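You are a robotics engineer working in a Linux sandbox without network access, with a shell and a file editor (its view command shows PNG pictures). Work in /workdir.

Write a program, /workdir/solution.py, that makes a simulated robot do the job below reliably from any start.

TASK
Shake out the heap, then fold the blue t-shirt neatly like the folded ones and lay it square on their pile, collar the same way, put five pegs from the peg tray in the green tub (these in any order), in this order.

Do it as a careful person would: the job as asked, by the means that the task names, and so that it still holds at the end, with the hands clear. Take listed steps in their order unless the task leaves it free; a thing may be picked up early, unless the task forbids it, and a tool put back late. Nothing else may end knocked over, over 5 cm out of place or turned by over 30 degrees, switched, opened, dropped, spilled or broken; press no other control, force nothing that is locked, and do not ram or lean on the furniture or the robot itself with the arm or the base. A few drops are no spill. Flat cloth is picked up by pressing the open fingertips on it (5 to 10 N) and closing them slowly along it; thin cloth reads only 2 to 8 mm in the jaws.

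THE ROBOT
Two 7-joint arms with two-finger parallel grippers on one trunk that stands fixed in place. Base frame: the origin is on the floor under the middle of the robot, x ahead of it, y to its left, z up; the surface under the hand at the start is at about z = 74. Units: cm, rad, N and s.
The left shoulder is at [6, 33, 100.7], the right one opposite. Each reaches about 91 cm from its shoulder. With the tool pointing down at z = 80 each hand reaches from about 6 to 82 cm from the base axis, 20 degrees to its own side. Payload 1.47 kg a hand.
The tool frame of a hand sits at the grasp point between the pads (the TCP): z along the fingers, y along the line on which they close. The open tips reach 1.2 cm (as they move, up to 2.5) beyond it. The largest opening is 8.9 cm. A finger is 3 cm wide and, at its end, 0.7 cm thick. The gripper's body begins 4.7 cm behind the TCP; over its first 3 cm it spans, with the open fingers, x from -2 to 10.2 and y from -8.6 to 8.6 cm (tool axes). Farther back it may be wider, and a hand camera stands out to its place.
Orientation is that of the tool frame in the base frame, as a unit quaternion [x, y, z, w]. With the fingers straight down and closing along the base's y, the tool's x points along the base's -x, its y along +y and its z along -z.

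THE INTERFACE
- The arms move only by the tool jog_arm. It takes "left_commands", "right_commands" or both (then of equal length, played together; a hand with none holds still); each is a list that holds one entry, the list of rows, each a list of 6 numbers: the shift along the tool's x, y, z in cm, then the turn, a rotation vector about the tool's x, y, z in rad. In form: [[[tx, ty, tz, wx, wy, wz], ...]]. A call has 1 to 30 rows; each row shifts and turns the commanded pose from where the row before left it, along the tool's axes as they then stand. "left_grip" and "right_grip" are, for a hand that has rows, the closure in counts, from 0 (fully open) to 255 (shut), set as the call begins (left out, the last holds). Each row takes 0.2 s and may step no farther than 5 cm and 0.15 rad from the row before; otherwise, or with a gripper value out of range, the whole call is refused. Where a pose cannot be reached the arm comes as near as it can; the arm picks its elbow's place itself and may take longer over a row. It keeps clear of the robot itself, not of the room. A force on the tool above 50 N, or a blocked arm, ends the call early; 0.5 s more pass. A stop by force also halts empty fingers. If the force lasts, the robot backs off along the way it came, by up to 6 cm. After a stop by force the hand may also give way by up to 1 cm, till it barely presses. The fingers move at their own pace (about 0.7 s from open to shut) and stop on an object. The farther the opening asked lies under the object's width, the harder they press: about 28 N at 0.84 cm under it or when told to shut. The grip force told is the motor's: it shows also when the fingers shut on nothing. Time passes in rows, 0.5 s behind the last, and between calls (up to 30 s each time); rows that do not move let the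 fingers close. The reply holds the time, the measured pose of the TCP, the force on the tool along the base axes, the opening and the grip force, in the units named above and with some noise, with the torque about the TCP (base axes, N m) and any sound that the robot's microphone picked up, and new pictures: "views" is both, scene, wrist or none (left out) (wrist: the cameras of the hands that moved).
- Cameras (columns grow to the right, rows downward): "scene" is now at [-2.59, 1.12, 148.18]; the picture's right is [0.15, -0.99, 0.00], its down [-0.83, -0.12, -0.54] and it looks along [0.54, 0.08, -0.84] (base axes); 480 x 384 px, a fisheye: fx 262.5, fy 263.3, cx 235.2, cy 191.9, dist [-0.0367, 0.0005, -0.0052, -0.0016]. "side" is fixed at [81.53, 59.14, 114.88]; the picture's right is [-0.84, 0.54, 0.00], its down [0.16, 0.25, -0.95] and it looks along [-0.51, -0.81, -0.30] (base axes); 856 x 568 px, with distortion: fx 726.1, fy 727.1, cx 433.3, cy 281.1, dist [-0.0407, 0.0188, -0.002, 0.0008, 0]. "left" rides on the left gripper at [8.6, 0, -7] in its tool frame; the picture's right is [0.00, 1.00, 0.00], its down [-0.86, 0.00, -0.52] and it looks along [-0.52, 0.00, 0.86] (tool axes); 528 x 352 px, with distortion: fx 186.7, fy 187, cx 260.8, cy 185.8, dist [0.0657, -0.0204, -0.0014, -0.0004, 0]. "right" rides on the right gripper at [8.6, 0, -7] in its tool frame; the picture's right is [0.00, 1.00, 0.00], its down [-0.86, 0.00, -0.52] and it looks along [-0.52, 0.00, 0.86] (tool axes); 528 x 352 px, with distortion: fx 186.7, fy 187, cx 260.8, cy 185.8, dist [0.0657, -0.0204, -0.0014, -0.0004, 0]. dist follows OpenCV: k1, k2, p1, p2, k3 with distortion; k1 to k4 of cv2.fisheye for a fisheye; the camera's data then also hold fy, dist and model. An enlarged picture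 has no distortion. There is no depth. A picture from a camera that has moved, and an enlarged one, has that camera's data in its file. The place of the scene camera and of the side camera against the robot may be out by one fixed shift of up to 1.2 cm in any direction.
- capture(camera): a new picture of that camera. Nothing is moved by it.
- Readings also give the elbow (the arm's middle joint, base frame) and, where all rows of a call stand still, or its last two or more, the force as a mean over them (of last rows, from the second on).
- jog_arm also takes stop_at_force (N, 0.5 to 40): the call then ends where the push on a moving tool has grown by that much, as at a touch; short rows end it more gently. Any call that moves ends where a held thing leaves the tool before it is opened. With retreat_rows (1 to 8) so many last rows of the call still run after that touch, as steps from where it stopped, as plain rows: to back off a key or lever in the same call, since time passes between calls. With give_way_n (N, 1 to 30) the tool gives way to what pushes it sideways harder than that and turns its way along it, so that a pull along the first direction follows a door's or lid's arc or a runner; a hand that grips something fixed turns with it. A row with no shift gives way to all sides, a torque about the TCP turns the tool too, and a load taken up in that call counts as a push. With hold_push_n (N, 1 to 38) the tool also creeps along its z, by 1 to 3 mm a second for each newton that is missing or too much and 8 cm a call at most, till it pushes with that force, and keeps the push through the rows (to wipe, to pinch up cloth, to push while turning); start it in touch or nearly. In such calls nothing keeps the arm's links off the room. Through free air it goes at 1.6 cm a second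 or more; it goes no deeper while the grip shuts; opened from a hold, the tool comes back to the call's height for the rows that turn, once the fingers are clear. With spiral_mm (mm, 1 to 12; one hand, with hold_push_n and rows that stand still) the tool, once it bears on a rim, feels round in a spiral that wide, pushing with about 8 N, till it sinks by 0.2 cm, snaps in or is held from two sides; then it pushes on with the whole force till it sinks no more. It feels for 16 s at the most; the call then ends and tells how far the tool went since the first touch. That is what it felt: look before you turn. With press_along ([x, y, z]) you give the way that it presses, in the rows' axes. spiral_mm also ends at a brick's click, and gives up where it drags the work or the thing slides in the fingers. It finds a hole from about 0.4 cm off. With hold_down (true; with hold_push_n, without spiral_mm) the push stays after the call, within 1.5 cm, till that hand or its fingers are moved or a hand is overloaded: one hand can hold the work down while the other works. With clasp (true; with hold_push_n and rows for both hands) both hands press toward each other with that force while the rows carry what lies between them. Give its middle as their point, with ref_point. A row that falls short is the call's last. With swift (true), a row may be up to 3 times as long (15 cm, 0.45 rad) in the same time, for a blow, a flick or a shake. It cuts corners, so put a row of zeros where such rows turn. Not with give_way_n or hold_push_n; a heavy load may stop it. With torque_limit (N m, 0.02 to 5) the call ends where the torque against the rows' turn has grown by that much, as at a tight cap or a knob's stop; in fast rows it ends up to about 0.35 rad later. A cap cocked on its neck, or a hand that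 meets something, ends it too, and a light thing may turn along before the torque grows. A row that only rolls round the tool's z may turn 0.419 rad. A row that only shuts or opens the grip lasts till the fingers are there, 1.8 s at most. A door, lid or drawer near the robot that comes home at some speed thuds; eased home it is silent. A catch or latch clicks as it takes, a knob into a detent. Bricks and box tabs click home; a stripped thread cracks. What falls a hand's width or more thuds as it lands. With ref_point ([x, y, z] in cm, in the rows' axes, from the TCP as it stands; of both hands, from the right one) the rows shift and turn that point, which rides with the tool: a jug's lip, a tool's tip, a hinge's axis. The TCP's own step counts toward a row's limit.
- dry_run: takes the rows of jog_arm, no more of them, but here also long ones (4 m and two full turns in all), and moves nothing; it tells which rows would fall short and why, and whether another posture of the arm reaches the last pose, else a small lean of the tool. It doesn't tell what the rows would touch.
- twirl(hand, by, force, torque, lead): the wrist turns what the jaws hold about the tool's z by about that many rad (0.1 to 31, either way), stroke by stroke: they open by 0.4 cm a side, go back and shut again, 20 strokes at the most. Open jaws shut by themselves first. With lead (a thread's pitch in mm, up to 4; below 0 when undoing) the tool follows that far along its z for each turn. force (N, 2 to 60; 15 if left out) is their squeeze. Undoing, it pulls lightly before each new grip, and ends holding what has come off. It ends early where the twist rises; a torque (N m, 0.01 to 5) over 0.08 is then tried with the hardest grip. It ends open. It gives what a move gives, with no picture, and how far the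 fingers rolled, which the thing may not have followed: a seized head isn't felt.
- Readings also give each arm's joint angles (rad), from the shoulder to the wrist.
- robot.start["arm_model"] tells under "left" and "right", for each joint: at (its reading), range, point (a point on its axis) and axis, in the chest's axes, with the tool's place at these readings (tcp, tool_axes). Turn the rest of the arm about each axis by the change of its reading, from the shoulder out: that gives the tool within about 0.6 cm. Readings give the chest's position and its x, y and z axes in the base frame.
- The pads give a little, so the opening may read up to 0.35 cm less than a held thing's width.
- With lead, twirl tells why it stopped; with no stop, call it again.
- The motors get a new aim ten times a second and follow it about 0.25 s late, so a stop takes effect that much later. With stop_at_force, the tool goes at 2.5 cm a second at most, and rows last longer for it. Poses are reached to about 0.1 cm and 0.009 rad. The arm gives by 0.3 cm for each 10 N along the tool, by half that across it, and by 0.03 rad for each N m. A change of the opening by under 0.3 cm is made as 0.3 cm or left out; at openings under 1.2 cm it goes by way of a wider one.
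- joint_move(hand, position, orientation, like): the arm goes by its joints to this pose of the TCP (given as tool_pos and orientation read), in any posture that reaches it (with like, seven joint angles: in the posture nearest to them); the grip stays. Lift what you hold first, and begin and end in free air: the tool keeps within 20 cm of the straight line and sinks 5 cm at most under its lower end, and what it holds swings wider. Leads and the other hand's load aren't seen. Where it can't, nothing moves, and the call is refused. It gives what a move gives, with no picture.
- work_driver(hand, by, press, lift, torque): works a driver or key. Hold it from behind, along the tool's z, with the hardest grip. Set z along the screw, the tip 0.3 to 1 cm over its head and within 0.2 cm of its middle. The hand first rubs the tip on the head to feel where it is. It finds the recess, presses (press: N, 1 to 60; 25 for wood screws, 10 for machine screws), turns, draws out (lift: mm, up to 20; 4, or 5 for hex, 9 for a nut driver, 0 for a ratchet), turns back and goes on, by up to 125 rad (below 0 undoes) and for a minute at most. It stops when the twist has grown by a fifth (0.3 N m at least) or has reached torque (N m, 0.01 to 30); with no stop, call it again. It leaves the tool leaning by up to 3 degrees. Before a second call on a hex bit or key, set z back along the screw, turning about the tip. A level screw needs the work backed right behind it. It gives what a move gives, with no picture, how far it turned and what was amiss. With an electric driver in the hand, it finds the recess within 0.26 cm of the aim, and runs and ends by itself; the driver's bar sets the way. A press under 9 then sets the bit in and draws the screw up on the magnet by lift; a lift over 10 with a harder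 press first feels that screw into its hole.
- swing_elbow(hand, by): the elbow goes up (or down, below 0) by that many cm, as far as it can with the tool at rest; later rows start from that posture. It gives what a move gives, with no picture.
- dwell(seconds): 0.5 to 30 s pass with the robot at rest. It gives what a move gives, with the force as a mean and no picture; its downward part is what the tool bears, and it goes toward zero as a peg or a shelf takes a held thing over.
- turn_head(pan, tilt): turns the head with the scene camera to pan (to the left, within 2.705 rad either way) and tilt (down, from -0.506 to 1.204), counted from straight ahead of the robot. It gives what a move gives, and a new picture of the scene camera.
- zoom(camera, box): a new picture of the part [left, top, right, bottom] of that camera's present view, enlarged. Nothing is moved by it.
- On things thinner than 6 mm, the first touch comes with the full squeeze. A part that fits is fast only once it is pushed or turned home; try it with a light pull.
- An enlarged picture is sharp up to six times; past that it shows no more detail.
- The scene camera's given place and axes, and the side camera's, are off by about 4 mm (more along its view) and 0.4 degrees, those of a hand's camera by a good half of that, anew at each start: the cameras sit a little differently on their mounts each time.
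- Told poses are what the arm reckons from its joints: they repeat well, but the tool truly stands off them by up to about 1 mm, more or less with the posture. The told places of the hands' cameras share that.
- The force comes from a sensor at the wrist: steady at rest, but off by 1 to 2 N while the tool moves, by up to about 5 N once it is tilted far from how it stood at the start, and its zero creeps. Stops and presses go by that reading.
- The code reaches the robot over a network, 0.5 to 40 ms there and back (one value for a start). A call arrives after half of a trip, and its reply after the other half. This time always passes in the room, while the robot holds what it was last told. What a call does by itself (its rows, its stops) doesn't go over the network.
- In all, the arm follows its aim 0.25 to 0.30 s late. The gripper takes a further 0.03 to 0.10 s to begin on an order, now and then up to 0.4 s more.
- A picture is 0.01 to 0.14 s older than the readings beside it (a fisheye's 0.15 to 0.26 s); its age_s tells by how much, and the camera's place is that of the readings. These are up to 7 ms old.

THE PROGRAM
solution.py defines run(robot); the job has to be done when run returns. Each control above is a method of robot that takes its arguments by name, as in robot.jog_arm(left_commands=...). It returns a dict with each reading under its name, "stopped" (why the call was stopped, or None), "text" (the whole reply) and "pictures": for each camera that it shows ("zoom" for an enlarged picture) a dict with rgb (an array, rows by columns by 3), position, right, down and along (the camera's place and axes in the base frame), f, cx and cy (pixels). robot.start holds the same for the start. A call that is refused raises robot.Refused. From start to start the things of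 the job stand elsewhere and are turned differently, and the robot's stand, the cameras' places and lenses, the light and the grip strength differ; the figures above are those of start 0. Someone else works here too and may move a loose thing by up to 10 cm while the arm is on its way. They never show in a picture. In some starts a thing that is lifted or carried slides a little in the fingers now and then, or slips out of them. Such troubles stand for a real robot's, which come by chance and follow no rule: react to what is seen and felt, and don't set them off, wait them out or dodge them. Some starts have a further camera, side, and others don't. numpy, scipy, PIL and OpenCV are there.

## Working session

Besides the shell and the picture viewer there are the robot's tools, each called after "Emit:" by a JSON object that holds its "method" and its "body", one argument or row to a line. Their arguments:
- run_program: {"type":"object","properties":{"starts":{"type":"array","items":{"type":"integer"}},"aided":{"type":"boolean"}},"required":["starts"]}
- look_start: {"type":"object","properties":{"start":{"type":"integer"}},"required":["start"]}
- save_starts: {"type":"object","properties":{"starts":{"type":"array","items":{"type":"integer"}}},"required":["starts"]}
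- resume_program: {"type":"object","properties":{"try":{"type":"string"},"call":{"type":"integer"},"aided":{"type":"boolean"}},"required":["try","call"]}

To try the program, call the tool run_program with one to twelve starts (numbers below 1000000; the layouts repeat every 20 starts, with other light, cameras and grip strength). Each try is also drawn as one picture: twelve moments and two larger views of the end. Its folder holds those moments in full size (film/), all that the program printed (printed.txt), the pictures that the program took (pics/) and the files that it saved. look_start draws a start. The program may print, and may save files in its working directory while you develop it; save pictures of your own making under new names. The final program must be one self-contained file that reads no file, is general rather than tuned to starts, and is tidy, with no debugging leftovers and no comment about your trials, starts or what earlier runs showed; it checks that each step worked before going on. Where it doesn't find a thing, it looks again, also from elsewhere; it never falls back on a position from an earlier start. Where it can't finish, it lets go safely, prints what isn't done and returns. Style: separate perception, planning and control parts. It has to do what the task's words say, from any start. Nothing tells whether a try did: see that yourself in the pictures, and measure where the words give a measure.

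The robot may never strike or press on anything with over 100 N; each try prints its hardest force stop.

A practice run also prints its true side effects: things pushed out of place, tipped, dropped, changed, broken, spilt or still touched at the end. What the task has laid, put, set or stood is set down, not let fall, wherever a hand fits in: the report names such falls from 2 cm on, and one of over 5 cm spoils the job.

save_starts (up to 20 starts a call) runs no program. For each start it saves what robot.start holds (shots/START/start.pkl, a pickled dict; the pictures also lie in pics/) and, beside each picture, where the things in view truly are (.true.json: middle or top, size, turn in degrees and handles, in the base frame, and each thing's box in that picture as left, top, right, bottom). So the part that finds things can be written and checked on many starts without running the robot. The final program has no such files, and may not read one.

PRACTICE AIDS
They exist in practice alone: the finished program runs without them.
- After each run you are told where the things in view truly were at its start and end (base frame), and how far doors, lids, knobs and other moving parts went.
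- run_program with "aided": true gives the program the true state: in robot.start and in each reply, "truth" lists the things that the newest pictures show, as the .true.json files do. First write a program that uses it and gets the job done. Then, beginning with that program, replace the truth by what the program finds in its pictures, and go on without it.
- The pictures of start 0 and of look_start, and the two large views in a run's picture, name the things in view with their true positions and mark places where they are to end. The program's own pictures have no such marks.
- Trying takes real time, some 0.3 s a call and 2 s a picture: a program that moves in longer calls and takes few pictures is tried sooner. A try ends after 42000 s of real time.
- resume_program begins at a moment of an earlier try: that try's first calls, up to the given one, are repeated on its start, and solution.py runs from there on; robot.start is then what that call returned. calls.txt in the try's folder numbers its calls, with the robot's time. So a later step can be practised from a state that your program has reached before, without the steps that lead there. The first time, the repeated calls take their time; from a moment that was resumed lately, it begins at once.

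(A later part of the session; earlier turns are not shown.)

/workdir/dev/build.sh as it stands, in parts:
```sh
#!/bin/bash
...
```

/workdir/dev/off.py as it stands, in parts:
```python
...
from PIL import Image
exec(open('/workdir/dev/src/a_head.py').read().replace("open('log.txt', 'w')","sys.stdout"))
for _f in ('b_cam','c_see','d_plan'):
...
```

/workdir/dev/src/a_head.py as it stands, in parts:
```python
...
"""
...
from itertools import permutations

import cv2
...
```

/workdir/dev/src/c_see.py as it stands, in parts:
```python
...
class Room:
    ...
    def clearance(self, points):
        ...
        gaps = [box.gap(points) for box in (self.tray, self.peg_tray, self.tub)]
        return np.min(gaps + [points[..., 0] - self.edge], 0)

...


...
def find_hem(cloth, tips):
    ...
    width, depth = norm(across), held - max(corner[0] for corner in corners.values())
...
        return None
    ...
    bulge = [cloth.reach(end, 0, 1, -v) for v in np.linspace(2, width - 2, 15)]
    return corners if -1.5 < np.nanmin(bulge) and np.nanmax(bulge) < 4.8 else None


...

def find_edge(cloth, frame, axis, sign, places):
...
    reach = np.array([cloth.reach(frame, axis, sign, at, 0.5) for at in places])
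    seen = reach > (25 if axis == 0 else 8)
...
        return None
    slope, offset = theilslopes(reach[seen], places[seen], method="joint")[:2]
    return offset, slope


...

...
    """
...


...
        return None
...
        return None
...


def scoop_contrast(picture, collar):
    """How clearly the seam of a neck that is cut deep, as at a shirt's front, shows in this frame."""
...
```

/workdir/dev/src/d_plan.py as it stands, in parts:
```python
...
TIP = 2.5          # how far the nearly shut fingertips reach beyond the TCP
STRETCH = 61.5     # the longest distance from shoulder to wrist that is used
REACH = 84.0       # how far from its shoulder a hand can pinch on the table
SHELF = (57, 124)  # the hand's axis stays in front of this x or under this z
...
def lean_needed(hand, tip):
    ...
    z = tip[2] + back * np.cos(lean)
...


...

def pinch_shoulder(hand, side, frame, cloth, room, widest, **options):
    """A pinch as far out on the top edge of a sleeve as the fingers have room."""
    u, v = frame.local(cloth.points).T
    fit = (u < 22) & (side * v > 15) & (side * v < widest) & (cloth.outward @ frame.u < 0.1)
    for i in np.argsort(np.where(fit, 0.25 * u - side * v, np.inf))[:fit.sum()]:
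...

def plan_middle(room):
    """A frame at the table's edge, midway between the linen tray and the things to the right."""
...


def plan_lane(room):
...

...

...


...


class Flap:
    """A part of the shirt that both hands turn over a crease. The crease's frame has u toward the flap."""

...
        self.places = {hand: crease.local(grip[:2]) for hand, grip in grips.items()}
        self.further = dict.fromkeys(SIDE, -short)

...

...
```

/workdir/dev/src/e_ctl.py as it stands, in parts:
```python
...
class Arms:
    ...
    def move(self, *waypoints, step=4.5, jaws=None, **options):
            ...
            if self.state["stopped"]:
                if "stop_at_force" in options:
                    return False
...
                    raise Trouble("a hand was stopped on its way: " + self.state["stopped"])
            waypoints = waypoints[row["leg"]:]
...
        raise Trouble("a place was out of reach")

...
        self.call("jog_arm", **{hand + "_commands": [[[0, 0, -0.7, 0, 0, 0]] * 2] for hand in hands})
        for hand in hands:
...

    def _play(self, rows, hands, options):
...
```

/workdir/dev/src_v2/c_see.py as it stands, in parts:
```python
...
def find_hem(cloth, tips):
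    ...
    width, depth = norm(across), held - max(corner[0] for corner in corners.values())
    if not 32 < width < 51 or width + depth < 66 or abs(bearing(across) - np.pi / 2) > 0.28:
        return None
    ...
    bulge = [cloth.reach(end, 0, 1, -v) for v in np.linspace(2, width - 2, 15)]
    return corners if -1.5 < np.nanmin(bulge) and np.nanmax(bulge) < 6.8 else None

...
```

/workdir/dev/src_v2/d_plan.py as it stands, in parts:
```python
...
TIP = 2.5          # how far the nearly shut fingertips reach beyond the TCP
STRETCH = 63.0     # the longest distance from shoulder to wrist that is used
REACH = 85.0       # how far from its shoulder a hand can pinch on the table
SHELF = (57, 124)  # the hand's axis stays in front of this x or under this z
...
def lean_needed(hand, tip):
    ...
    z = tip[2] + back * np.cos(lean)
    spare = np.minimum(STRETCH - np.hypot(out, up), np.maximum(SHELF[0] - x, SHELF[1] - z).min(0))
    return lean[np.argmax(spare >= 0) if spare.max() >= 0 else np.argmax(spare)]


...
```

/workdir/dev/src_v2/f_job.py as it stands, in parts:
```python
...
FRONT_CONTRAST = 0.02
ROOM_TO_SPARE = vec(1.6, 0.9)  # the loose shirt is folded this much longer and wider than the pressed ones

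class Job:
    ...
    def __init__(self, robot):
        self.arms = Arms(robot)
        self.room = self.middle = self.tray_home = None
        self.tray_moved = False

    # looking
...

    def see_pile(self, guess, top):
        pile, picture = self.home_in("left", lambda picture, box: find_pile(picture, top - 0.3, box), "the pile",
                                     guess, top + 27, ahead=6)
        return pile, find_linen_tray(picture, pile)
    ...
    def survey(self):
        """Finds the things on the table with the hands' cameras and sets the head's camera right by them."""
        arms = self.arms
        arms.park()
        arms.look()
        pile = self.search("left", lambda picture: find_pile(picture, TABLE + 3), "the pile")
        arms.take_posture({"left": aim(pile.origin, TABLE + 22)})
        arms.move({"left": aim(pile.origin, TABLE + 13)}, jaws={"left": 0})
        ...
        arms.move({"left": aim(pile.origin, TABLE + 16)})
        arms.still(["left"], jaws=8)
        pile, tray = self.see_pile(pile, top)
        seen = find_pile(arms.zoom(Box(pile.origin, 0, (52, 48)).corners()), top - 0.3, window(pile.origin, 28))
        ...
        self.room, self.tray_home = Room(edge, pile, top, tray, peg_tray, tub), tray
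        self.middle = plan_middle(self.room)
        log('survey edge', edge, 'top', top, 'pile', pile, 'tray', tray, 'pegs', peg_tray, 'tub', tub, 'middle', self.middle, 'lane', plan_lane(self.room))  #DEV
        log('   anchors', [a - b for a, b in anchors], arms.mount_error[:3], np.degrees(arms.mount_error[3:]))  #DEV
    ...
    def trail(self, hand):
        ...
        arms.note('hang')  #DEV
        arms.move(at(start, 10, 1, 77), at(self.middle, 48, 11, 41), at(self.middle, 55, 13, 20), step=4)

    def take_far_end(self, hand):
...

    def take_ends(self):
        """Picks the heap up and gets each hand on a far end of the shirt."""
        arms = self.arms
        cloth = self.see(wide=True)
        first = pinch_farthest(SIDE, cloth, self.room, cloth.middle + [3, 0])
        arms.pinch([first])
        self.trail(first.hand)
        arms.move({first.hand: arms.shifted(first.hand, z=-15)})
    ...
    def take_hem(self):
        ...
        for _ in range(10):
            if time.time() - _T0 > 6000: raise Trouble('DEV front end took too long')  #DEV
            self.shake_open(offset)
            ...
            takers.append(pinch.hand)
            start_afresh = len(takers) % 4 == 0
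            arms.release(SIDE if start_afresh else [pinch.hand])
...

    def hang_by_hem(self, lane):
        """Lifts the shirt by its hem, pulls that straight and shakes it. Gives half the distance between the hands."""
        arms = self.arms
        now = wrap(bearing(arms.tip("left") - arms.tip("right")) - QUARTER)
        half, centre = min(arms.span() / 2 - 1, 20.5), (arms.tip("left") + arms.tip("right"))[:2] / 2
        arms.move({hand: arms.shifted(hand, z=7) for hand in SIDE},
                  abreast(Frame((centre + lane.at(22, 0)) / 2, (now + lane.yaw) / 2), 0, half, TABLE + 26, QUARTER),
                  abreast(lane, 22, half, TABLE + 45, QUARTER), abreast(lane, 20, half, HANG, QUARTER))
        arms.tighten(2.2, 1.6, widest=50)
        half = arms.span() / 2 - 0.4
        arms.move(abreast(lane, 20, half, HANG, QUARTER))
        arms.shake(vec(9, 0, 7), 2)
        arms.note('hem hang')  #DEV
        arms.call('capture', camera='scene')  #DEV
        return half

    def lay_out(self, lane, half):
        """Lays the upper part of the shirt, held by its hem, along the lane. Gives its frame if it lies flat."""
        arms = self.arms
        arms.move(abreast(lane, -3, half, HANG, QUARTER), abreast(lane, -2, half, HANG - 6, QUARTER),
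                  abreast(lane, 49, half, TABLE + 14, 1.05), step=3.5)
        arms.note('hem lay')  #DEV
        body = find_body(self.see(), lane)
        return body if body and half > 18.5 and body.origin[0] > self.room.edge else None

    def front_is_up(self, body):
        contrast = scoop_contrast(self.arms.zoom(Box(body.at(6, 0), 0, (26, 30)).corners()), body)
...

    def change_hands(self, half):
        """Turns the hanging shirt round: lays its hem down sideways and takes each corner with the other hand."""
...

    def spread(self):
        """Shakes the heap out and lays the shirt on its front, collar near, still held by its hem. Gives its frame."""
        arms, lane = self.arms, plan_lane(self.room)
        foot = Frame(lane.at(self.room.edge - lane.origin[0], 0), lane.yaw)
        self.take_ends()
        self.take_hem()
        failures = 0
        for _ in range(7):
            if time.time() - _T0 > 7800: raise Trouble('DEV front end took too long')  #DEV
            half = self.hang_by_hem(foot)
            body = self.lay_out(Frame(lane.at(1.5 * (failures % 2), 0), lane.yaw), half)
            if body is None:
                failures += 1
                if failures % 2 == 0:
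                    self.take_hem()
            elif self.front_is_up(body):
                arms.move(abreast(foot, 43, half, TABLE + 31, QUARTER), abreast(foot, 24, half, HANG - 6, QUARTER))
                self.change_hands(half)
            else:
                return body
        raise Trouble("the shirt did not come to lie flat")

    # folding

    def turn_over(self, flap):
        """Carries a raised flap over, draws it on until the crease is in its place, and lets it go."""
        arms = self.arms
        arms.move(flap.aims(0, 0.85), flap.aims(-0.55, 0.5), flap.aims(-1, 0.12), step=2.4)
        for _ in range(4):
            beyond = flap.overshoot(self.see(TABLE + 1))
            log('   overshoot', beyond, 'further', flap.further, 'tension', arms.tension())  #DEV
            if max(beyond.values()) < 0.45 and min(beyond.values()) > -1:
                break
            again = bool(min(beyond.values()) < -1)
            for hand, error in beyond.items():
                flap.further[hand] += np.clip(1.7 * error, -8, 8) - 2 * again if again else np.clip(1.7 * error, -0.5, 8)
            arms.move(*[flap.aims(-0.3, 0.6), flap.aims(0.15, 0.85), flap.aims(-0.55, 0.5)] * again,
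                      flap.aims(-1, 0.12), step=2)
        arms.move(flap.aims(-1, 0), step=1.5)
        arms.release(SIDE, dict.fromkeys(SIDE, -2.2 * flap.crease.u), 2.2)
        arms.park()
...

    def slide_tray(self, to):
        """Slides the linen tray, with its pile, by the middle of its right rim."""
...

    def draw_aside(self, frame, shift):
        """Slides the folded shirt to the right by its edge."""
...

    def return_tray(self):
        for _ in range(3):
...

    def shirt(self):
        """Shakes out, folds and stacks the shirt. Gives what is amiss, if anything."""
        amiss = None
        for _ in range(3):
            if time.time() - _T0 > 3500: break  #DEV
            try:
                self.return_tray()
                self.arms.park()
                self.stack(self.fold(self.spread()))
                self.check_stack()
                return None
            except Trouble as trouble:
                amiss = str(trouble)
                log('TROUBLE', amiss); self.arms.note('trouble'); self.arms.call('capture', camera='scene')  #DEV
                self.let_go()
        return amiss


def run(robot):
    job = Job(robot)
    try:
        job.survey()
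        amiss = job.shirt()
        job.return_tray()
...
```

View /workdir/tmp/a.png

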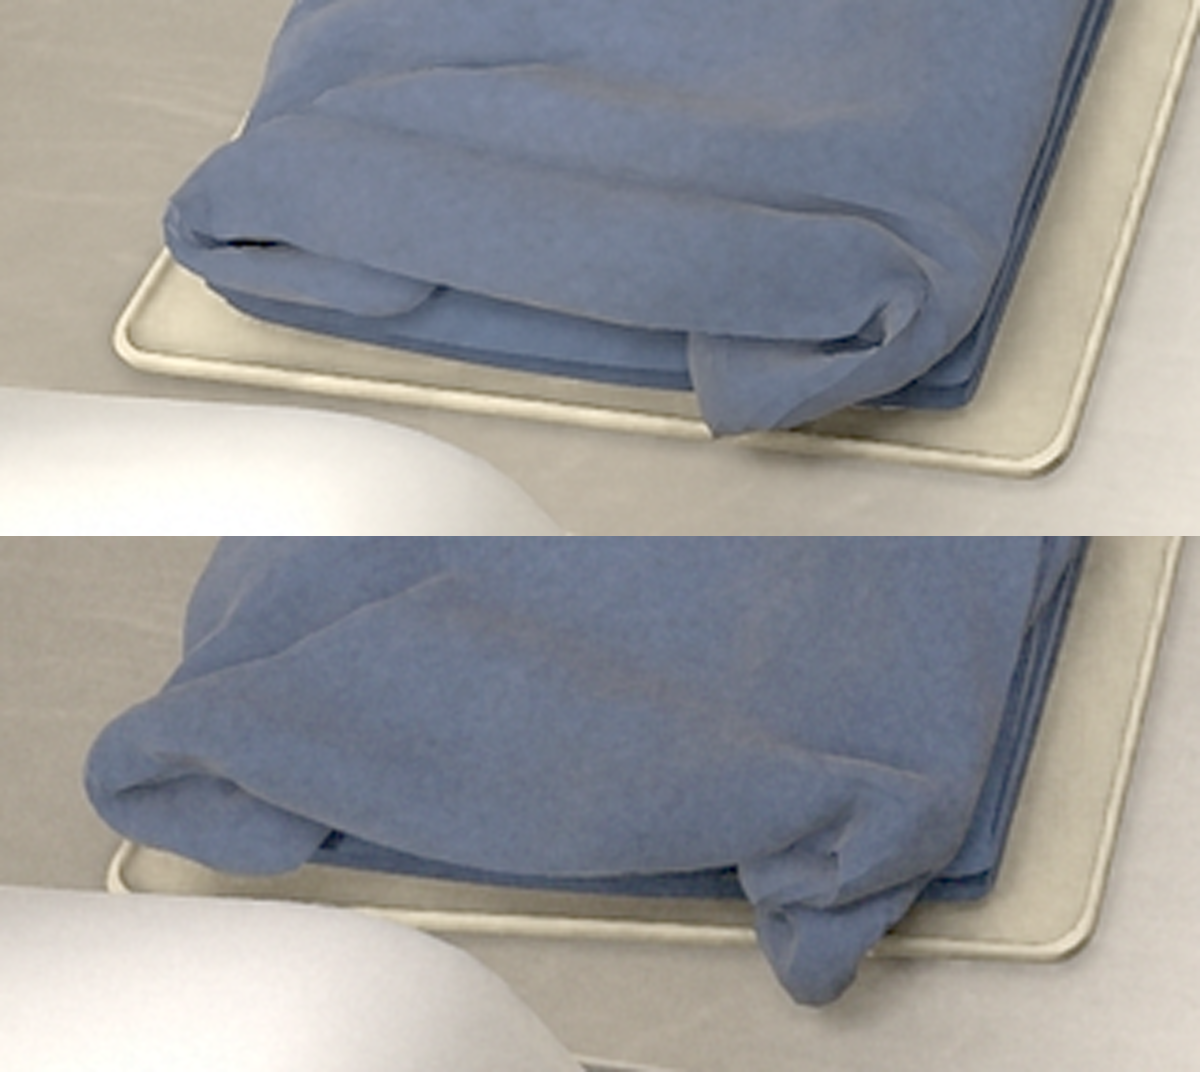

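```bash
cd /workdir && python3 - <<'E'
import re
def sub(f,a,b):
    s=open(f).read(); assert s.count(a)==1,(f,a,s.count(a)); open(f,'w').write(s.replace(a,b))
def block(f,start,end,new):
    s=open(f).read(); i=s.index(start); j=s.index(end,i) if end else len(s); open(f,'w').write(s[:i]+new+s[j:])
C,D,Ctl='dev/src/c_see.py','dev/src/d_plan.py','dev/src/e_ctl.py'
sub(C,"if not 32 < width < 51 or width + depth < 66 or abs(bearing(across) - np.pi / 2) > 0.28:","if not 34 < width < 51 or depth < 25 or abs(bearing(across) - QUARTER) > 0.28:")
sub(C,"np.nanmax(bulge) < 6.8","np.nanmax(bulge) < 4.8")
block(C,"def find_edge(","def scoop_contrast",'''def find_edge(cloth, frame, axis, sign, places):
    """A straight edge of the folded shirt: how far it lies along an axis at 0 on the other, and its slope. Else None."""
    reach = np.array([cloth.reach(frame, axis, sign, at, 0.5) for at in places])
    seen = reach > (25 if axis == 0 else 8)
    if seen.sum() < 6:
        return None
    slope, offset = theilslopes(reach[seen], places[seen], method="joint")[:2]
    return offset, slope


def find_folded(cloth, guess, across):
    """The frame of a shirt that is folded to its length, by its collar and by the given stretch of its far crease.

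    What is hidden is taken from the guess.
    """
    collar = find_collar(cloth, guess, 5)
    frame = Frame(guess.origin if collar is None else collar, guess.yaw)
    crease = find_edge(cloth, frame, 0, 1, np.arange(*across))
    log('   located', collar, crease)  #DEV
    return Frame(frame.origin, frame.yaw - (np.clip(crease[1], -0.2, 0.2) if crease else 0))


def find_packet(cloth, guess):
    """The rectangle of the folded shirt, with u from its collar to its crease. Else None."""
    sides = [find_edge(cloth, guess, 1, side, np.arange(8.0, 32)) for side in (1, -1)]
    if not all(sides):
        return None
    (left, one), (right, other) = sides
    frame = Frame(guess.at(0, (left - right) / 2), guess.yaw + (one - other) / 2)
    crease = find_edge(cloth, frame, 0, 1, np.arange(-5.0, 5))
    if not crease:
        return None
    near = -np.nanmean([cloth.reach(frame, 0, -1, v, 3) for v in (-7, 7)])
    return Box(frame.at((near + crease[0]) / 2, 0), frame.yaw, (crease[0] - near, left + right + 20 * (one + other)))


''')
sub(D,"STRETCH = 63.0 ","STRETCH = 61.5 ")
sub(D,"REACH = 85.0 ","REACH = 84.0 ")
sub(D,'''    spare = np.minimum(STRETCH - np.hypot(out, up), np.maximum(SHELF[0] - x, SHELF[1] - z).min(0))
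    return lean[np.argmax(spare >= 0) if spare.max() >= 0 else np.argmax(spare)]
''','''    spare, headroom = STRETCH - np.hypot(out, up), np.maximum(SHELF[0] - x, SHELF[1] - z).min(0)
    return lean[np.argmax(100 * np.minimum(spare, 0) + np.minimum(headroom, 0))]
''')
block(D,"def plan_middle(",None,'''def plan_middle(room):
    """A frame at the table's edge, midway between the linen tray and the things to the right."""
    return Frame((room.edge, np.clip(np.mean(room.free_strip()), -5, 20)), 0)


def plan_lane(room):
    """Where to lay the shirt out: its collar near, and with room for the fingers to its right."""
    u, v = np.transpose([(9, 26), (13, 29), (18, 29), (23, 28), (28, 27), (36, 27)])

    def cost(lane):
        right = min(box.gap(lane.at(u, -v)).min() for box in (room.peg_tray, room.tub))
        body, sleeve = (room.tray.gap(lane.at(u, reach)).min() for reach in (24.5, v))
        return np.maximum([4 - right, 1.5 - body, 2 - sleeve], 0) ** 2 @ [1, 1, 0.05] + 0.1 * abs(lane.origin[1] - 6)

    return min((Frame((max(room.edge + 4.5, 29), y), 0) for y in np.arange(-8, 24, 0.5)), key=cost)


def plan_slide(room, frame):
    """By how much the shirt has to go to the right, to be in reach and clear of the linen tray."""
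    right, left = room.free_strip()
    return frame.at(15, 0)[1] - max(min(6, left - 36), right + 17)


class Flap:
    """A part of the shirt that both hands turn over a crease. The crease's frame has u toward the flap."""

    def __init__(self, shirt, crease, grips, span, short):
        self.shirt, self.crease, self.grips, self.span = shirt, crease, grips, span
        self.places = {hand: crease.local(grip[:2]) for hand, grip in grips.items()}
        self.further = dict.fromkeys(SIDE, -short)

    def follow(self, collar):
        """Moves the crease along with the shirt."""
        self.crease = Frame(self.crease.origin + collar - self.shirt.origin, self.crease.yaw)
        self.shirt = Frame(collar, self.shirt.yaw)

    def slacken(self, by):
        """Brings the hands nearer to each other along the crease."""
        middle = np.mean(list(self.places.values()), 0)[1]
        for place in self.places.values():
            place[1] -= np.sign(place[1] - middle) * by / 2

    def aims(self, swing, height):
        """The hands at a swing from 1 (the flap out flat) to -1 (over), and at a share of the flap's width up."""
        aims = {}
        for hand, (radius, v) in self.places.items():
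            yaw, lean = self.grips[hand][3:5]
            point = self.crease.at(radius * swing + min(swing, 0) * self.further[hand], v)
            lean *= np.clip((norm(point - SHOULDER[hand][:2]) - 36) / 22, 0, 1)
            twist = wrap(yaw - self.crease.yaw - QUARTER, np.pi)
            if abs(twist) > 1.1:
                twist = SIDE[hand] * (twist * SIDE[hand] % np.pi)
            yaw += (twist if swing > 0 else np.clip(twist, -0.95, 0.95)) * swing - twist
            aims[hand] = aim(point, TABLE + 0.9 + height * radius + 1.3 * (swing < 0), yaw, lean)
        return aims

    def overshoot(self, cloth):
        """How far the cloth still reaches beyond the crease on each hand's side."""
        along = np.arange(*self.span, 2.0)
        beyond = np.array([cloth.reach(self.crease, 0, 1, v) for v in along])
        seen = beyond > -8
        log('   beyond', beyond)  #DEV
        if seen.sum() < 3:
            raise Trouble("the crease is not in sight")
        ends = {hand: np.clip(place[1], *self.span) for hand, place in self.places.items()}
        return {hand: np.average(beyond[seen], weights=np.exp(-(2.4 * (along[seen] - end) / np.ptp(along)) ** 2))
                for hand, end in ends.items()}


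''')
sub(C,'''        return np.min(gaps + [points[..., 0] - self.edge], 0)
''','''        return np.min(gaps + [points[..., 0] - self.edge], 0)

    def free_strip(self):
        """From which y to which the table is free."""
        return max(box.corners()[:, 1].max() for box in (self.peg_tray, self.tub)), self.tray.corners()[:, 1].min()
''')
sub(Ctl,'''                if "stop_at_force" in options:
                    return False
                raise Trouble("a hand was stopped on its way: " + self.state["stopped"])
            waypoints = waypoints[row["leg"]:]
            self.call("jog_arm", **{hand + "_commands": [[[0, 0, -0.7, 0, 0, 0]] * 2] for hand in hands})
        raise Trouble("a place was out of reach")
''','''                if "stop_at_force" in options:
                    return False
                if "blocked" not in self.state["stopped"]:
                    raise Trouble("a hand was stopped on its way: " + self.state["stopped"])
            waypoints = waypoints[row["leg"]:]
            self._ease(hands)
        raise Trouble("a place was out of reach")

    def _ease(self, hands):
        """Draws arms that can't go on back a little, and raises elbows that have sunk."""
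        self.call("jog_arm", **{hand + "_commands": [[[0, 0, -0.7, 0, 0, 0]] * 2] for hand in hands})
        for hand in hands:
            if abs(self.state[hand + "_joint angles"][2]) > 0.6:
                with suppress(self.robot.Refused):
                    self.call("swing_elbow", hand=hand, by=15)
''')
sub('dev/src/a_head.py',"from itertools import permutations\n","from contextlib import suppress\nfrom itertools import permutations\n")
E
sed -n '/^def lean_needed/,/^def tool_pose/p' dev/src/d_plan.py
```

```text
def lean_needed(hand, tip):
    """The least lean away from the shoulder with which the fingertips reach a point, clear of the shelves."""
    offset = tip - SHOULDER[hand]
    lean = np.linspace(0, 2.2, 221)
    out = norm(offset[:2]) - (24.7 + TIP) * np.sin(lean) - 7.6 * np.cos(lean)
    up = offset[2] + (24.7 + TIP) * np.cos(lean) - 7.6 * np.sin(lean)
    back = np.linspace(0, 30, 31)[:, None]
    x = tip[0] - back * np.sin(lean) * unit(offset[:2])[0]
    z = tip[2] + back * np.cos(lean)
    spare, headroom = STRETCH - np.hypot(out, up), np.maximum(SHELF[0] - x, SHELF[1] - z).min(0)
    return lean[np.argmax(100 * np.minimum(spare, 0) + np.minimum(headroom, 0))]


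def tool_pose(hand, goal):
```

```bash
cd /workdir && cat > dev/ed.py <<'E'
def sub(f,a,b):
    s=open(f).read(); assert s.count(a)==1,(f,a,s.count(a)); open(f,'w').write(s.replace(a,b))
def block(f,start,end,new):
    s=open(f).read(); i=s.index(start); j=s.index(end,i) if end else len(s); open(f,'w').write(s[:i]+new+s[j:])
A,B,C,D,E,F=['/workdir/dev/src/'+n+'.py' for n in ('a_head','b_cam','c_see','d_plan','e_ctl','f_job')]
E
python3 - <<'EOF'
exec(open('/workdir/dev/ed.py').read())
sub(C,"def find_packet(",'''def track(cloth, frame, pattern):
    """The frame, near a given one, in which a part of the outline that was seen before fits the cloth now."""
    tree, pivot = cKDTree(cloth.points), pattern.mean(0)
    for tolerance in (4, 3, 2, 1.5, 1, 1, 0.7, 0.7):
        points, centre = frame.at(*pattern.T), frame.at(*pivot)
        gap, nearest = tree.query(points)
        outward = cloth.outward[nearest]
        misfit = np.sum((cloth.points[nearest] - points) * outward, axis=1)[gap < tolerance]
        lever = np.sum((points - centre)[:, ::-1] * [-1, 1] * outward, axis=1)
        effect = np.column_stack([outward, lever / 15])[gap < tolerance]
        step = np.linalg.solve(effect.T @ effect + 2 * np.eye(3), effect.T @ misfit)
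        turned = Frame(centre + step[:2], frame.yaw + step[2] / 15)
        frame = Frame(turned.at(*-pivot), turned.yaw)
    log('   track', frame, 'fit', int((gap < tolerance).sum()), 'of', len(gap))  #DEV
    return frame


def find_packet(''')
block(D,"class Flap:","    def slacken",'''def has_room(room, body):
    """Whether a shirt that lies there leaves the fingers room to fold it."""
    places = body.at(*np.transpose([(0, 0), (12, -27), (18, -28), (24, -27), (33, -24), (10, 23.5), (35, 23.5)]))
    return bool(np.all(room.clearance(places) > [0.7, 0.8, 0.8, 0.8, 3.2, 0, 0]))


class Flap:
    """A part of the shirt that both hands turn over a line, while the rest of the shirt keeps its outline.

    The line and that outline are given in the shirt's frame. The line has its u toward the flap.
    """

    def __init__(self, shirt, rest, line, span, short):
        self.shirt, self.rest, self.line, self.span = shirt, rest, line, span
        self.places, self.attitudes, self.further = {}, {}, dict.fromkeys(SIDE, -short)

    @property
    def crease(self):
        return Frame(self.shirt.at(*self.line.origin), self.shirt.yaw + self.line.yaw)

    def hold(self, hand, point, yaw, lean=0.0):
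        """Notes where and how a hand has the flap while that lies out flat."""
        self.places[hand], self.attitudes[hand] = self.crease.local(point), (yaw, lean)

''')
sub(D,"yaw, lean = self.grips[hand][3:5]","yaw, lean = self.attitudes[hand]")
sub(D,"def pinch_shoulder(hand, side, frame, cloth, room, widest, **options):","def pinch_shoulder(hand, side, frame, cloth, room, **options):")
sub(D,"fit = (u < 22) & (side * v > 15) & (side * v < widest) & (cloth.outward @ frame.u < 0.1)","fit = (u > 8) & (u < 22) & (side * v > 15) & (cloth.outward @ frame.u < 0.1)")

sub(F,"ROOM_TO_SPARE = vec(1.6, 0.9)  # the loose shirt is folded this much longer and wider than the pressed ones",
"""CREASE_ALLOWANCE = vec(1.0, -0.4)  # the creases are set this much farther apart than the pile is long and wide
OVERHANG = 2.2                     # how far the shirt may reach beyond the pile
LAST_ATTEMPT = 1200                # the latest time at which the shirt is begun anew, in s""")
sub(F,'''        self.room = self.middle = self.tray_home = None
        self.tray_moved = False
''','''        self.room = self.tray_home = None
        self.tray_moved = self.stacked = False

    @property
    def middle(self):
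        return plan_middle(self.room)
''')
sub(F,"        self.middle = plan_middle(self.room)\n","")
sub(F,'''    def see_pile(self, guess, top):
''','''    def see_pile(self, guess, top):
        self.arms.still(["left"], jaws=8)
''')
sub(F,'''        arms.still(["left"], jaws=8)
        pile, tray = self.see_pile''','''        pile, tray = self.see_pile''')
sub(F,'''        arms.move(at(start, 10, 1, 77), at(self.middle, 48, 11, 41), at(self.middle, 55, 13, 20), step=4)
''','''        arms.move(at(start, 9, 1, 77), at(self.middle, 28, 7, 50), at(self.middle, 48, 11, 33),
                  at(self.middle, 55, 13, 20), step=4)
''')
sub(F,'''    def take_ends(self):
        """Picks the heap up and gets each hand on a far end of the shirt."""
        arms = self.arms
        cloth = self.see(wide=True)
        first = pinch_farthest(SIDE, cloth, self.room, cloth.middle + [3, 0])
        arms.pinch([first])
''','''    def pinch_anywhere(self):
        """A pinch at a tip of the shirt or, if it has been put there, on top of the pile."""
        room = self.room
        try:
            cloth = self.see(wide=True)
            return pinch_farthest(SIDE, cloth, room, cloth.middle + [3, 0])
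        except Trouble:
            if not self.tray_moved:
                raise
        return Pinch("left", room.pile.at(-8, 0), room.pile.v, opening=6.5, z=room.top + 2)

    def take_ends(self):
        """Picks the heap up and gets each hand on a far end of the shirt."""
        arms = self.arms
        first = self.pinch_anywhere()
        arms.pinch([first])
''')
sub(F,"len(takers) % 4 == 0","len(takers) % 6 == 0")
sub(F,"if time.time() - _T0 > 6000:","if time.time() - _T0 > 5800:")
block(F,"    def hang_by_hem(","    def front_is_up",'''    def hang_by_hem(self, lane):
        """Lifts the shirt by its hem, pulls that straight and shakes it. Gives half the distance between the hands."""
        arms, foot = self.arms, Frame((self.room.edge, lane.origin[1]), 0)
        now = wrap(bearing(arms.tip("left") - arms.tip("right")) - QUARTER)
        half, centre = min(arms.span() / 2 - 1, 20.5), (arms.tip("left") + arms.tip("right"))[:2] / 2
        arms.move({hand: arms.shifted(hand, z=7) for hand in SIDE},
                  abreast(Frame((centre + foot.at(22, 0)) / 2, now / 2), 0, half, TABLE + 26, QUARTER),
                  abreast(foot, 22, half, TABLE + 45, QUARTER), abreast(foot, 20, half, HANG, QUARTER))
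        arms.tighten(3.6, 1.6, widest=50)
        half = arms.span() / 2 - 0.25
        arms.move(abreast(foot, 20, half, HANG, QUARTER))
        arms.shake(vec(9, 0, 7), 2)
        arms.note('hem hang')  #DEV
        return half

    def lay_out(self, lane, half):
        """Lays the upper part of the shirt, held by its hem, along the lane."""
        end = min(53, 85 - lane.origin[0])
        self.arms.move(abreast(lane, 1, half, HANG, QUARTER), abreast(lane, 2, half, HANG - 6, QUARTER),
                       abreast(lane, end, half, TABLE + 14, 1.05), step=3.5)
        self.arms.note('hem lay')  #DEV

''')
sub(F,'''        arms = self.arms
        right = max(box.corners()[:, 1].max() for box in (self.room.peg_tray, self.room.tub))
        end = Frame((self.room.edge + 5.5 + half, max(right + 8, -7)), -QUARTER)
        arms.move(abreast(Frame(end.at(-20, -3), -0.3), 0, half, TABLE + 52, QUARTER),
''','''        arms, foot = self.arms, Frame((self.room.edge, lane.origin[1]), 0)
        end = Frame((self.room.edge + 5.5 + half, max(self.room.free_strip()[0] + 8, -7)), -QUARTER)
        arms.move(abreast(foot, 43, half, TABLE + 31, QUARTER), abreast(foot, 24, half, HANG - 6, QUARTER))
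        arms.move(abreast(Frame(end.at(-20, -3), -0.3), 0, half, TABLE + 52, QUARTER),
''')
sub(F,"def change_hands(self, half):","def change_hands(self, lane, half):")
block(F,"    def spread(self):","    def slide_tray",'''    def spread(self):
        """Shakes the heap out and lays the shirt on its front, still held by its hem. Gives its outline and frame."""
        wanted = lane = plan_lane(self.room)
        self.take_ends()
        self.take_hem()
        failures, corrected = 0, False
        for _ in range(8):
            if time.time() - _T0 > 7200: raise Trouble('DEV front end took too long')  #DEV
            half = self.hang_by_hem(lane)
            self.lay_out(lane, half)
            cloth = self.see()
            body = find_body(cloth, lane) if half > 18.5 else None
            if body is None:
                failures += 1
                lane = Frame(wanted.at(2 * (failures % 2), 0), 0)
                if failures % 2 == 0:
                    self.take_hem()
            elif self.front_is_up(body):
                self.change_hands(lane, half)
            elif has_room(self.room, body) or corrected and body.origin[0] > self.room.edge - 0.5:
                return cloth, body
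            else:
                miss = (wanted.origin - body.origin) * [1, 0.8]
                lane, corrected = Frame(lane.origin + np.clip(miss, [0, -5], [4, 5]), 0), True
                log('   no room, lane', lane)  #DEV
        raise Trouble("the shirt did not come to lie flat")

    # folding

    def follow(self, flap):
        """Looks where the shirt has slid to while the hands have a flap."""
        cloth = self.see(TABLE + 1)
        flap.shirt = track(cloth, flap.shirt, flap.rest)
        return cloth

    def turn_over(self, flap):
        """Carries a raised flap over, draws it on until the crease is in its place, and lets it go."""
        arms = self.arms
        arms.move(flap.aims(0, 0.85), flap.aims(-0.55, 0.5), flap.aims(-1, 0.12), step=2.4)
        for _ in range(5):
            beyond = flap.overshoot(self.follow(flap))
            log('   overshoot', beyond, 'further', flap.further, 'tension', arms.tension())  #DEV
            if max(beyond.values()) < 0.45 and min(beyond.values()) > -1:
                break
            again = bool(min(beyond.values()) < -1)
            for hand, error in beyond.items():
                flap.further[hand] += np.clip(1.7 * error, -8, 8) - 2 * again if again else np.clip(1.7 * error, -0.5, 8)
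            if max(flap.further.values()) > 7:
                raise Trouble("a crease does not come to its place")
            flap.slacken(np.clip(0.2 * (arms.tension() - 3), 0, 1))
            arms.move(*[flap.aims(-0.3, 0.6), flap.aims(0.15, 0.85), flap.aims(-0.55, 0.5)] * again,
                      flap.aims(-1, 0.12), step=2)
        arms.move(flap.aims(-1, 0), step=1.5)
        arms.release(SIDE, dict.fromkeys(SIDE, -2.2 * flap.crease.u), 2.2)
        arms.park()

    def fold_across(self, cloth, body, length):
        """Folds the hem, which the hands hold, back to the shoulders."""
        arms, outline = self.arms, body.local(cloth.points)
        u, v = outline.T
        flap = Flap(body, outline[(u < 3.2) | (np.abs(v) > 25.5) & (u < 30)], Frame((length, 0), 0), (-19, 19), 8)
        for hand, side in SIDE.items():
            flap.hold(hand, body.at(DROP, body.local(arms.tip(hand)[:2])[1]), body.yaw - side * 1.05)
        flap.slacken(1.1)
        arms.move(flap.aims(0.4, 0.65), step=2.5)
        self.turn_over(flap)
        arms.note('crossed')  #DEV
        return flap.shirt

    def see_folded(self, guess, across):
        """The shirt that is folded to its length: its outline, its frame and that length."""
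        cloth = self.see(TABLE + 1)
        frame = find_folded(cloth, guess, across)
        length = np.nanmedian([cloth.reach(frame, 0, 1, v) for v in np.linspace(*across, 7)])
        log('   folded', frame, 'length', length, [cloth.reach(frame, 0, 1, v) for v in (20, 12, 0, -12, -20)], 'left', [cloth.reach(frame, 1, 1, u) for u in range(4, 36, 5)], 'right', [cloth.reach(frame, 1, -1, u) for u in range(4, 36, 5)])  #DEV
        if not abs(length - self.room.pile.size[0] - 1.3) < 3:
            raise Trouble("the shirt is not folded to its length")
        return cloth, frame, length

    def draw_sleeve_out(self, flap, hand):
        """Draws a pinched sleeve outward until the shirt begins to follow."""
        arms, before = self.arms, flap.crease
        outward = unit(before.u + 0.4 * flap.shirt.u)
        arms.move({hand: arms.shifted(hand, z=3.5), OTHER[hand]: arms.shifted(OTHER[hand], z=0.6)})
        level = flap.shirt.local(arms.tip(hand)[:2])[0]
        start = flap.shirt.at(level, 0)
        for _ in range(4):
            goal = arms.shifted(hand, 2 * outward)
            if (goal[:2] - start) @ before.u > 34 or norm(goal[:2] - SHOULDER[hand][:2]) > REACH + 2:
                break
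            arms.move({hand: goal}, step=1)
            self.follow(flap)
            if (flap.shirt.at(level, 0) - start) @ before.u > 0.4:
                break
        flap.hold(hand, arms.tip(hand)[:2] + 0.5 * before.u, *arms.aims[hand][3:5])
        arms.note('sleeve out'); log('   places', flap.places)  #DEV

    def slide_right(self, flap, shift):
        """Draws the whole shirt to the right by its raised flap."""
        flat = flap.aims(1, 0)
        raised = lambda by: {hand: goal + vec(0, -by, 8, 0, 0, 0) for hand, goal in flat.items()}
        self.arms.move(raised(-3.5), raised(shift - 2.8), step=1.6)
        flap.shirt = Frame(flap.shirt.origin - [0, shift], flap.shirt.yaw)
        self.arms.note('slid'); log('   shift', shift, 'expected', flap.shirt)  #DEV
        self.follow(flap)

    def fold_side(self, cloth, frame, length, hand, offset):
        """Folds one side in, with its sleeve, at an offset from the collar's middle."""
        arms, side, outline = self.arms, SIDE[hand], frame.local(cloth.points)
        end = np.nanmin([cloth.reach(frame, 0, 1, side * 19), length + 2])
        corner = pinch_side(hand, side, frame, cloth, self.room, np.arange(end - 2.4, end - 9, -0.5),
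                            yaw=frame.yaw, opening=4.4, z=TABLE + 0.3)
        arms.pinch([pinch_shoulder(OTHER[hand], side, frame, cloth, self.room, opening=4.4, lean=0.65), corner])
        flap = Flap(frame, outline[side * outline[:, 1] < 3], Frame((0, side * offset), side * QUARTER),
                    sorted((-side * 7, -side * (length - 2))), 2)
        flap.hold(hand, corner.point - 1.8 * corner.outward, *corner.aim[3:5])
        self.draw_sleeve_out(flap, OTHER[hand])
        flap.slacken(0.6)
        shift = plan_slide(self.room, flap.shirt)
        if hand == "right" and shift > 1.5:
            self.slide_right(flap, shift)
        else:
            arms.move(flap.aims(0.8, 0.4), step=2.2)
        self.turn_over(flap)
        arms.note('side ' + hand)  #DEV
        return flap.shirt

    def fold(self, cloth, frame):
        """Folds the shirt to the size of the pile. Gives its frame."""
        length, width = self.room.pile.size + CREASE_ALLOWANCE
        frame = self.fold_across(cloth, frame, length)
        frame = self.fold_side(*self.see_folded(frame, (-18, 18)), "right", width / 2)
        cloth, frame, length = self.see_folded(frame, (-2, 19))
        first = np.nanmedian([cloth.reach(frame, 1, -1, u) for u in range(8, 34, 2)])
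        if not abs(first - width / 2) < 3:
            raise Trouble("the first side did not stay folded")
        return self.fold_side(cloth, frame, length, "left", width - first)

    # stacking

    def see_packet(self, frame):
        """The rectangle of the folded shirt."""
        cloth = self.see(TABLE + 1)
        packet = find_packet(cloth, frame)
        log('   packet', packet, 'collar', packet and find_collar(cloth, frame, 5), 'gap', packet and packet.gap(cloth.points).max())  #DEV
        if not packet or np.abs(packet.size - self.room.pile.size - 0.8).max() > 3.2:
            raise Trouble("the shirt is not folded to the size of the pile")
        return packet

''')
block(F,"    def draw_aside(","    def return_tray",'''    def bring_pile(self, packet):
        """Brings the pile to where both hands reach it, beside the folded shirt."""
        room = self.room
        to = vec(max(room.edge + 18, 44.5), np.clip(packet.corners()[:, 1].max() + 19.5, 40, 44))
        for _ in range(3):
            room.pile, room.tray = self.see_pile(room.pile, room.top)
            log('   pile', room.pile, 'tray', room.tray)  #DEV
            if norm(room.tray.origin - to) < 1.5:
                return self.arms.park()
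            if not self.tray_moved:
                self.tray_home = room.tray
            self.tray_moved |= self.slide_tray(to)
        raise Trouble("the linen tray did not come along")

    def stack(self, frame):
        """Lifts the folded shirt by its crease and lays it on the pile, collar first, which turns its front up."""
        self.bring_pile(self.see_packet(frame))
        arms, pile, top, packet = self.arms, self.room.pile, self.room.top, self.see_packet(frame)
        length, half = packet.size[0], packet.size[1] / 2 - 3.3
        arms.pinch([Pinch(hand, packet.at(length / 2 - 0.7, side * half), packet.u, packet.yaw + QUARTER, 5.4,
                          z=TABLE + 0.3) for hand, side in SIDE.items()])

        def hold(base, u, z):
            return {hand: aim(base.at(u, side * (half - 0.2)), z, base.yaw + QUARTER) for hand, side in SIDE.items()}

        arms.move(hold(packet, length / 2 - 2.5, TABLE + 7), hold(packet, length / 2 - 14, top + length + 4), step=2.2)
        arms.note('packet hang')  #DEV
        far, near = pile.size[0] / 2 + 2, 3.9 - length / 2
        arms.move(hold(pile, far, top + length + 3), step=1.6)
        arms.still(SIDE, 3)
        arms.note('above'); arms.call('capture', camera='scene')  #DEV
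        variant = int(abs(arms.robot.start['right_tool_pos'][0]) * 100) % 2; log('   VARIANT', variant)  #DEV
        if variant:  #DEV
            arms.move(hold(pile, far - 0.5, top + length - 2.5), hold(pile, far - 7.5, top + length - 6.5), hold(pile, near + 5.5, top + 10), hold(pile, near + 1.2, top + 5.5), step=2)  #DEV
            arms.note('put'); arms.call('capture', camera='scene')  #DEV
            arms.release(SIDE, opening=6); arms.move(hold(pile, near - 3, top + 7), step=1.2)  #DEV
        else:  #DEV
            arms.move(hold(pile, far - 0.5, top + length - 2.5), hold(pile, far - 7.5, top + length - 6.5), hold(pile, near + 4.5, top + 8), hold(pile, near, top + 2), step=2)  #DEV
            arms.note('put'); arms.call('capture', camera='scene')  #DEV
            arms.release(SIDE, opening=2.4); arms.move(hold(pile, near - 7, top + 1.8), step=1)  #DEV
        self.stacked = True
        self.record('released')  #DEV
        arms.take_posture(hold(pile, -5, top + 12)); arms.move(hold(pile, -5, top + 1.9), jaws=dict.fromkeys(SIDE, 0.9), step=2.5); arms.note('wipe down')  #DEV
        arms.move(hold(pile, -21, top + 1.7), step=1.2); self.record('wiped')  #DEV
        arms.take_posture(hold(pile, -13, top + 12)); arms.move(hold(pile, -13, top + 3), jaws=dict.fromkeys(SIDE, 4), step=2.5); arms.still(SIDE, 8, hold_push_n=6); arms.note('pressed')  #DEV
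        arms.move(hold(pile, -13, top + 6), step=1.5); self.record('patted')  #DEV

    def record(self, tag):  #DEV
        arms, pile = self.arms, self.room.pile; self.overhang()  #DEV
        arms.zoom(Box(pile.origin, 0, (50, 46)).corners()); arms.note(tag); log('     ', arms.truth(), [t for t in arms.reply.get('truth', []) if 'folded' in t['name']][:1])  #DEV
        with suppress(arms.robot.Refused): arms.call('capture', camera='side')  #DEV
    def overhang(self):
        """How far the shirt reaches beyond the pile, seen from above the far end and from above the near half."""
        arms, pile, top = self.arms, self.room.pile, self.room.top
        arms.lift(SIDE)
        arms.park(["right"])
        arms.still(["left"], jaws=8)
        beyond = []
        for u, edges in ((9, [0, 1, 3]), (-11, [1, 2, 3])):
            arms.take_posture({"left": aim(pile.at(u, 0), top + 27, pile.yaw)})
            stack = find_pile(arms.capture("left"), top + 2, window(pile.origin, 32))
            if not stack:
                return np.inf
            local = pile.local(stack.outline)
            beyond += [np.r_[local.max(0) - pile.size / 2, -local.min(0) - pile.size / 2][edges]]
        log('   STACK far,left,right / left,near,right', *beyond)  #DEV
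        return float(np.max(beyond))

    def clear_tray(self):
        """Lifts the shirt away from the linen tray, or off the pile, and sets it down in the middle."""
        pinch = self.pinch_anywhere()
        self.arms.pinch([pinch])
        self.stacked = False
        self.arms.move({pinch.hand: self.arms.shifted(pinch.hand, z=12)},
                       {pinch.hand: aim(self.middle.at(22, 18 * (pinch.hand == "left")), TABLE + 62)})
        self.let_go()

''')
block(F,"    def shirt(self):",None,'''    def shirt(self):
        """Shakes out, folds and stacks the shirt, and begins anew if that goes wrong. Gives what is amiss, if anything."""
        amiss = None
        for _ in range(5):
            if time.time() - _T0 > 3000: break  #DEV
            if self.arms.state["clock"] > LAST_ATTEMPT:
                break
            try:
                if self.tray_moved:
                    self.clear_tray()
                    self.return_tray()
                self.stack(self.fold(*self.spread()))
                return None  #DEV
                if self.overhang() <= OVERHANG:
                    return None
                amiss = "the shirt does not lie square on the pile"
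            except Trouble as trouble:
                amiss = str(trouble)
                log('TROUBLE', amiss); self.arms.note('trouble'); self.arms.call('capture', camera='scene')  #DEV
                self.let_go()
        return amiss


def run(robot):
    job = Job(robot)
    try:
        job.survey()
        amiss = job.shirt()
        job.return_tray()
        if amiss:
            print("Not done:", amiss)
        if job.tray_moved:
            print("Not done: the linen tray is not back in its place")
        if not job.stacked:
            print("Not done: the shirt is not on the pile, and so the pegs are left in their tray")
        elif job.put_pegs() < PEGS:
            print("Not done: not all pegs are in the tub")
    except Trouble as trouble:
        job.let_go()
        print("Not done:", trouble)
    except Exception:  #DEV
        import traceback; log(traceback.format_exc()); print(traceback.format_exc())  #DEV
    job.arms.note('end')  #DEV
''')
EOF
dev/build.sh; cat tmp/w6.py; cat dev/off.py
```

```text
built
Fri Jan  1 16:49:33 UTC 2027
exec(open('/workdir/dev/off.py').read()); exec(open('/workdir/dev/runs.py').read())
log=lambda *a: None
for k in (8,9,10,11,12,13,15,16,17,18,19):
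    zs,notes=parse(f'/workdir/runs/029_start{k}'); seen=set()
    for i,z in enumerate(zs):
        n=z['note']
        if not n or n['truth'] is None: continue
        if n['tag'] in('hem lay','crossed','side right','side left') and n['call'] not in seen and z['call']-n['call']<3:
            seen.add(n['call']); pic=load(z['file'],z['err']); c=Cloth(pic,z['room'],[],TABLE+0.6)
            lane=Frame((z['room'].edge+3,n['truth'][4,1]+2),0.05)
            col=find_collar(c,lane,11); s=f"{k} {n['call']} {n['tag']:10} err {None if col is None else col-n['truth'][4,:2]}"
            if n['tag']=='hem lay':
                b=find_body(c,lane); s+=f' body {b}'
                if b and zs[i+1]['call']==z['call']+1: s+=f" scoop {scoop_contrast(load(zs[i+1]['file'],z['err']),b):.4f} front {n['truth'][0,1]<n['truth'][1,1]}"
            elif col is not None:
                o,sl=find_edge(c,Frame(col,0.05),0,1,np.arange(-20,21,2.)); s+=f' length {o:.1f} yaw {np.degrees(.05-sl):.1f}'
            print(s)
        if n['tag']=='laid' and n['call'] not in seen and z['call']-n['call']<3 and n['left'][0]>60:
            seen.add(n['call']); c=Cloth(load(z['file'],z['err']),z['room'],[],TABLE+0.6); tips={h:n[h][:2] for h in SIDE}
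            held=np.mean(list(tips.values()),0)[0]; free=c.points[c.points[:,0]<held-12]
            if not len(free): continue
            cs={h:free[np.argmax(free@[-1,.9*sd])] for h,sd in SIDE.items()}; ac=cs['left']-cs['right']; w=norm(ac)
            end=Frame(cs['right'],bearing(leftward(ac))); bu=[c.reach(end,0,1,-v) for v in np.linspace(2,w-2,15)]
            d=max(min(norm(x-t[:2]) for t in n['truth'][:2]) for x in cs.values())
            if find_hem(c,tips) or d<8: print(f"      HEM? {k} {n['call']} true_d {d:.1f} w {w:.1f} depth {held-max(x[0] for x in cs.values()):.1f} ang {bearing(ac)-QUARTER:.2f} bulge {np.nanmin(bu):.1f} {np.nanmax(bu):.1f}")
import json,sys,glob
from PIL import Image
exec(open('/workdir/dev/src/a_head.py').read().replace("open('log.txt', 'w')","sys.stdout"))
for _f in ('b_cam','c_see','d_plan'):
    try: exec(open(f'/workdir/dev/src/{_f}.py').read())
    except FileNotFoundError: pass
def load(f,err=np.zeros(6)):
    d=json.load(open(f[:-4]+'.json')); d['rgb']=np.array(Image.open(f).convert('RGB')); return Picture(d,err)
def show(rgb,f='/workdir/tmp/a.png'): Image.fromarray(rgb).save(f)
```

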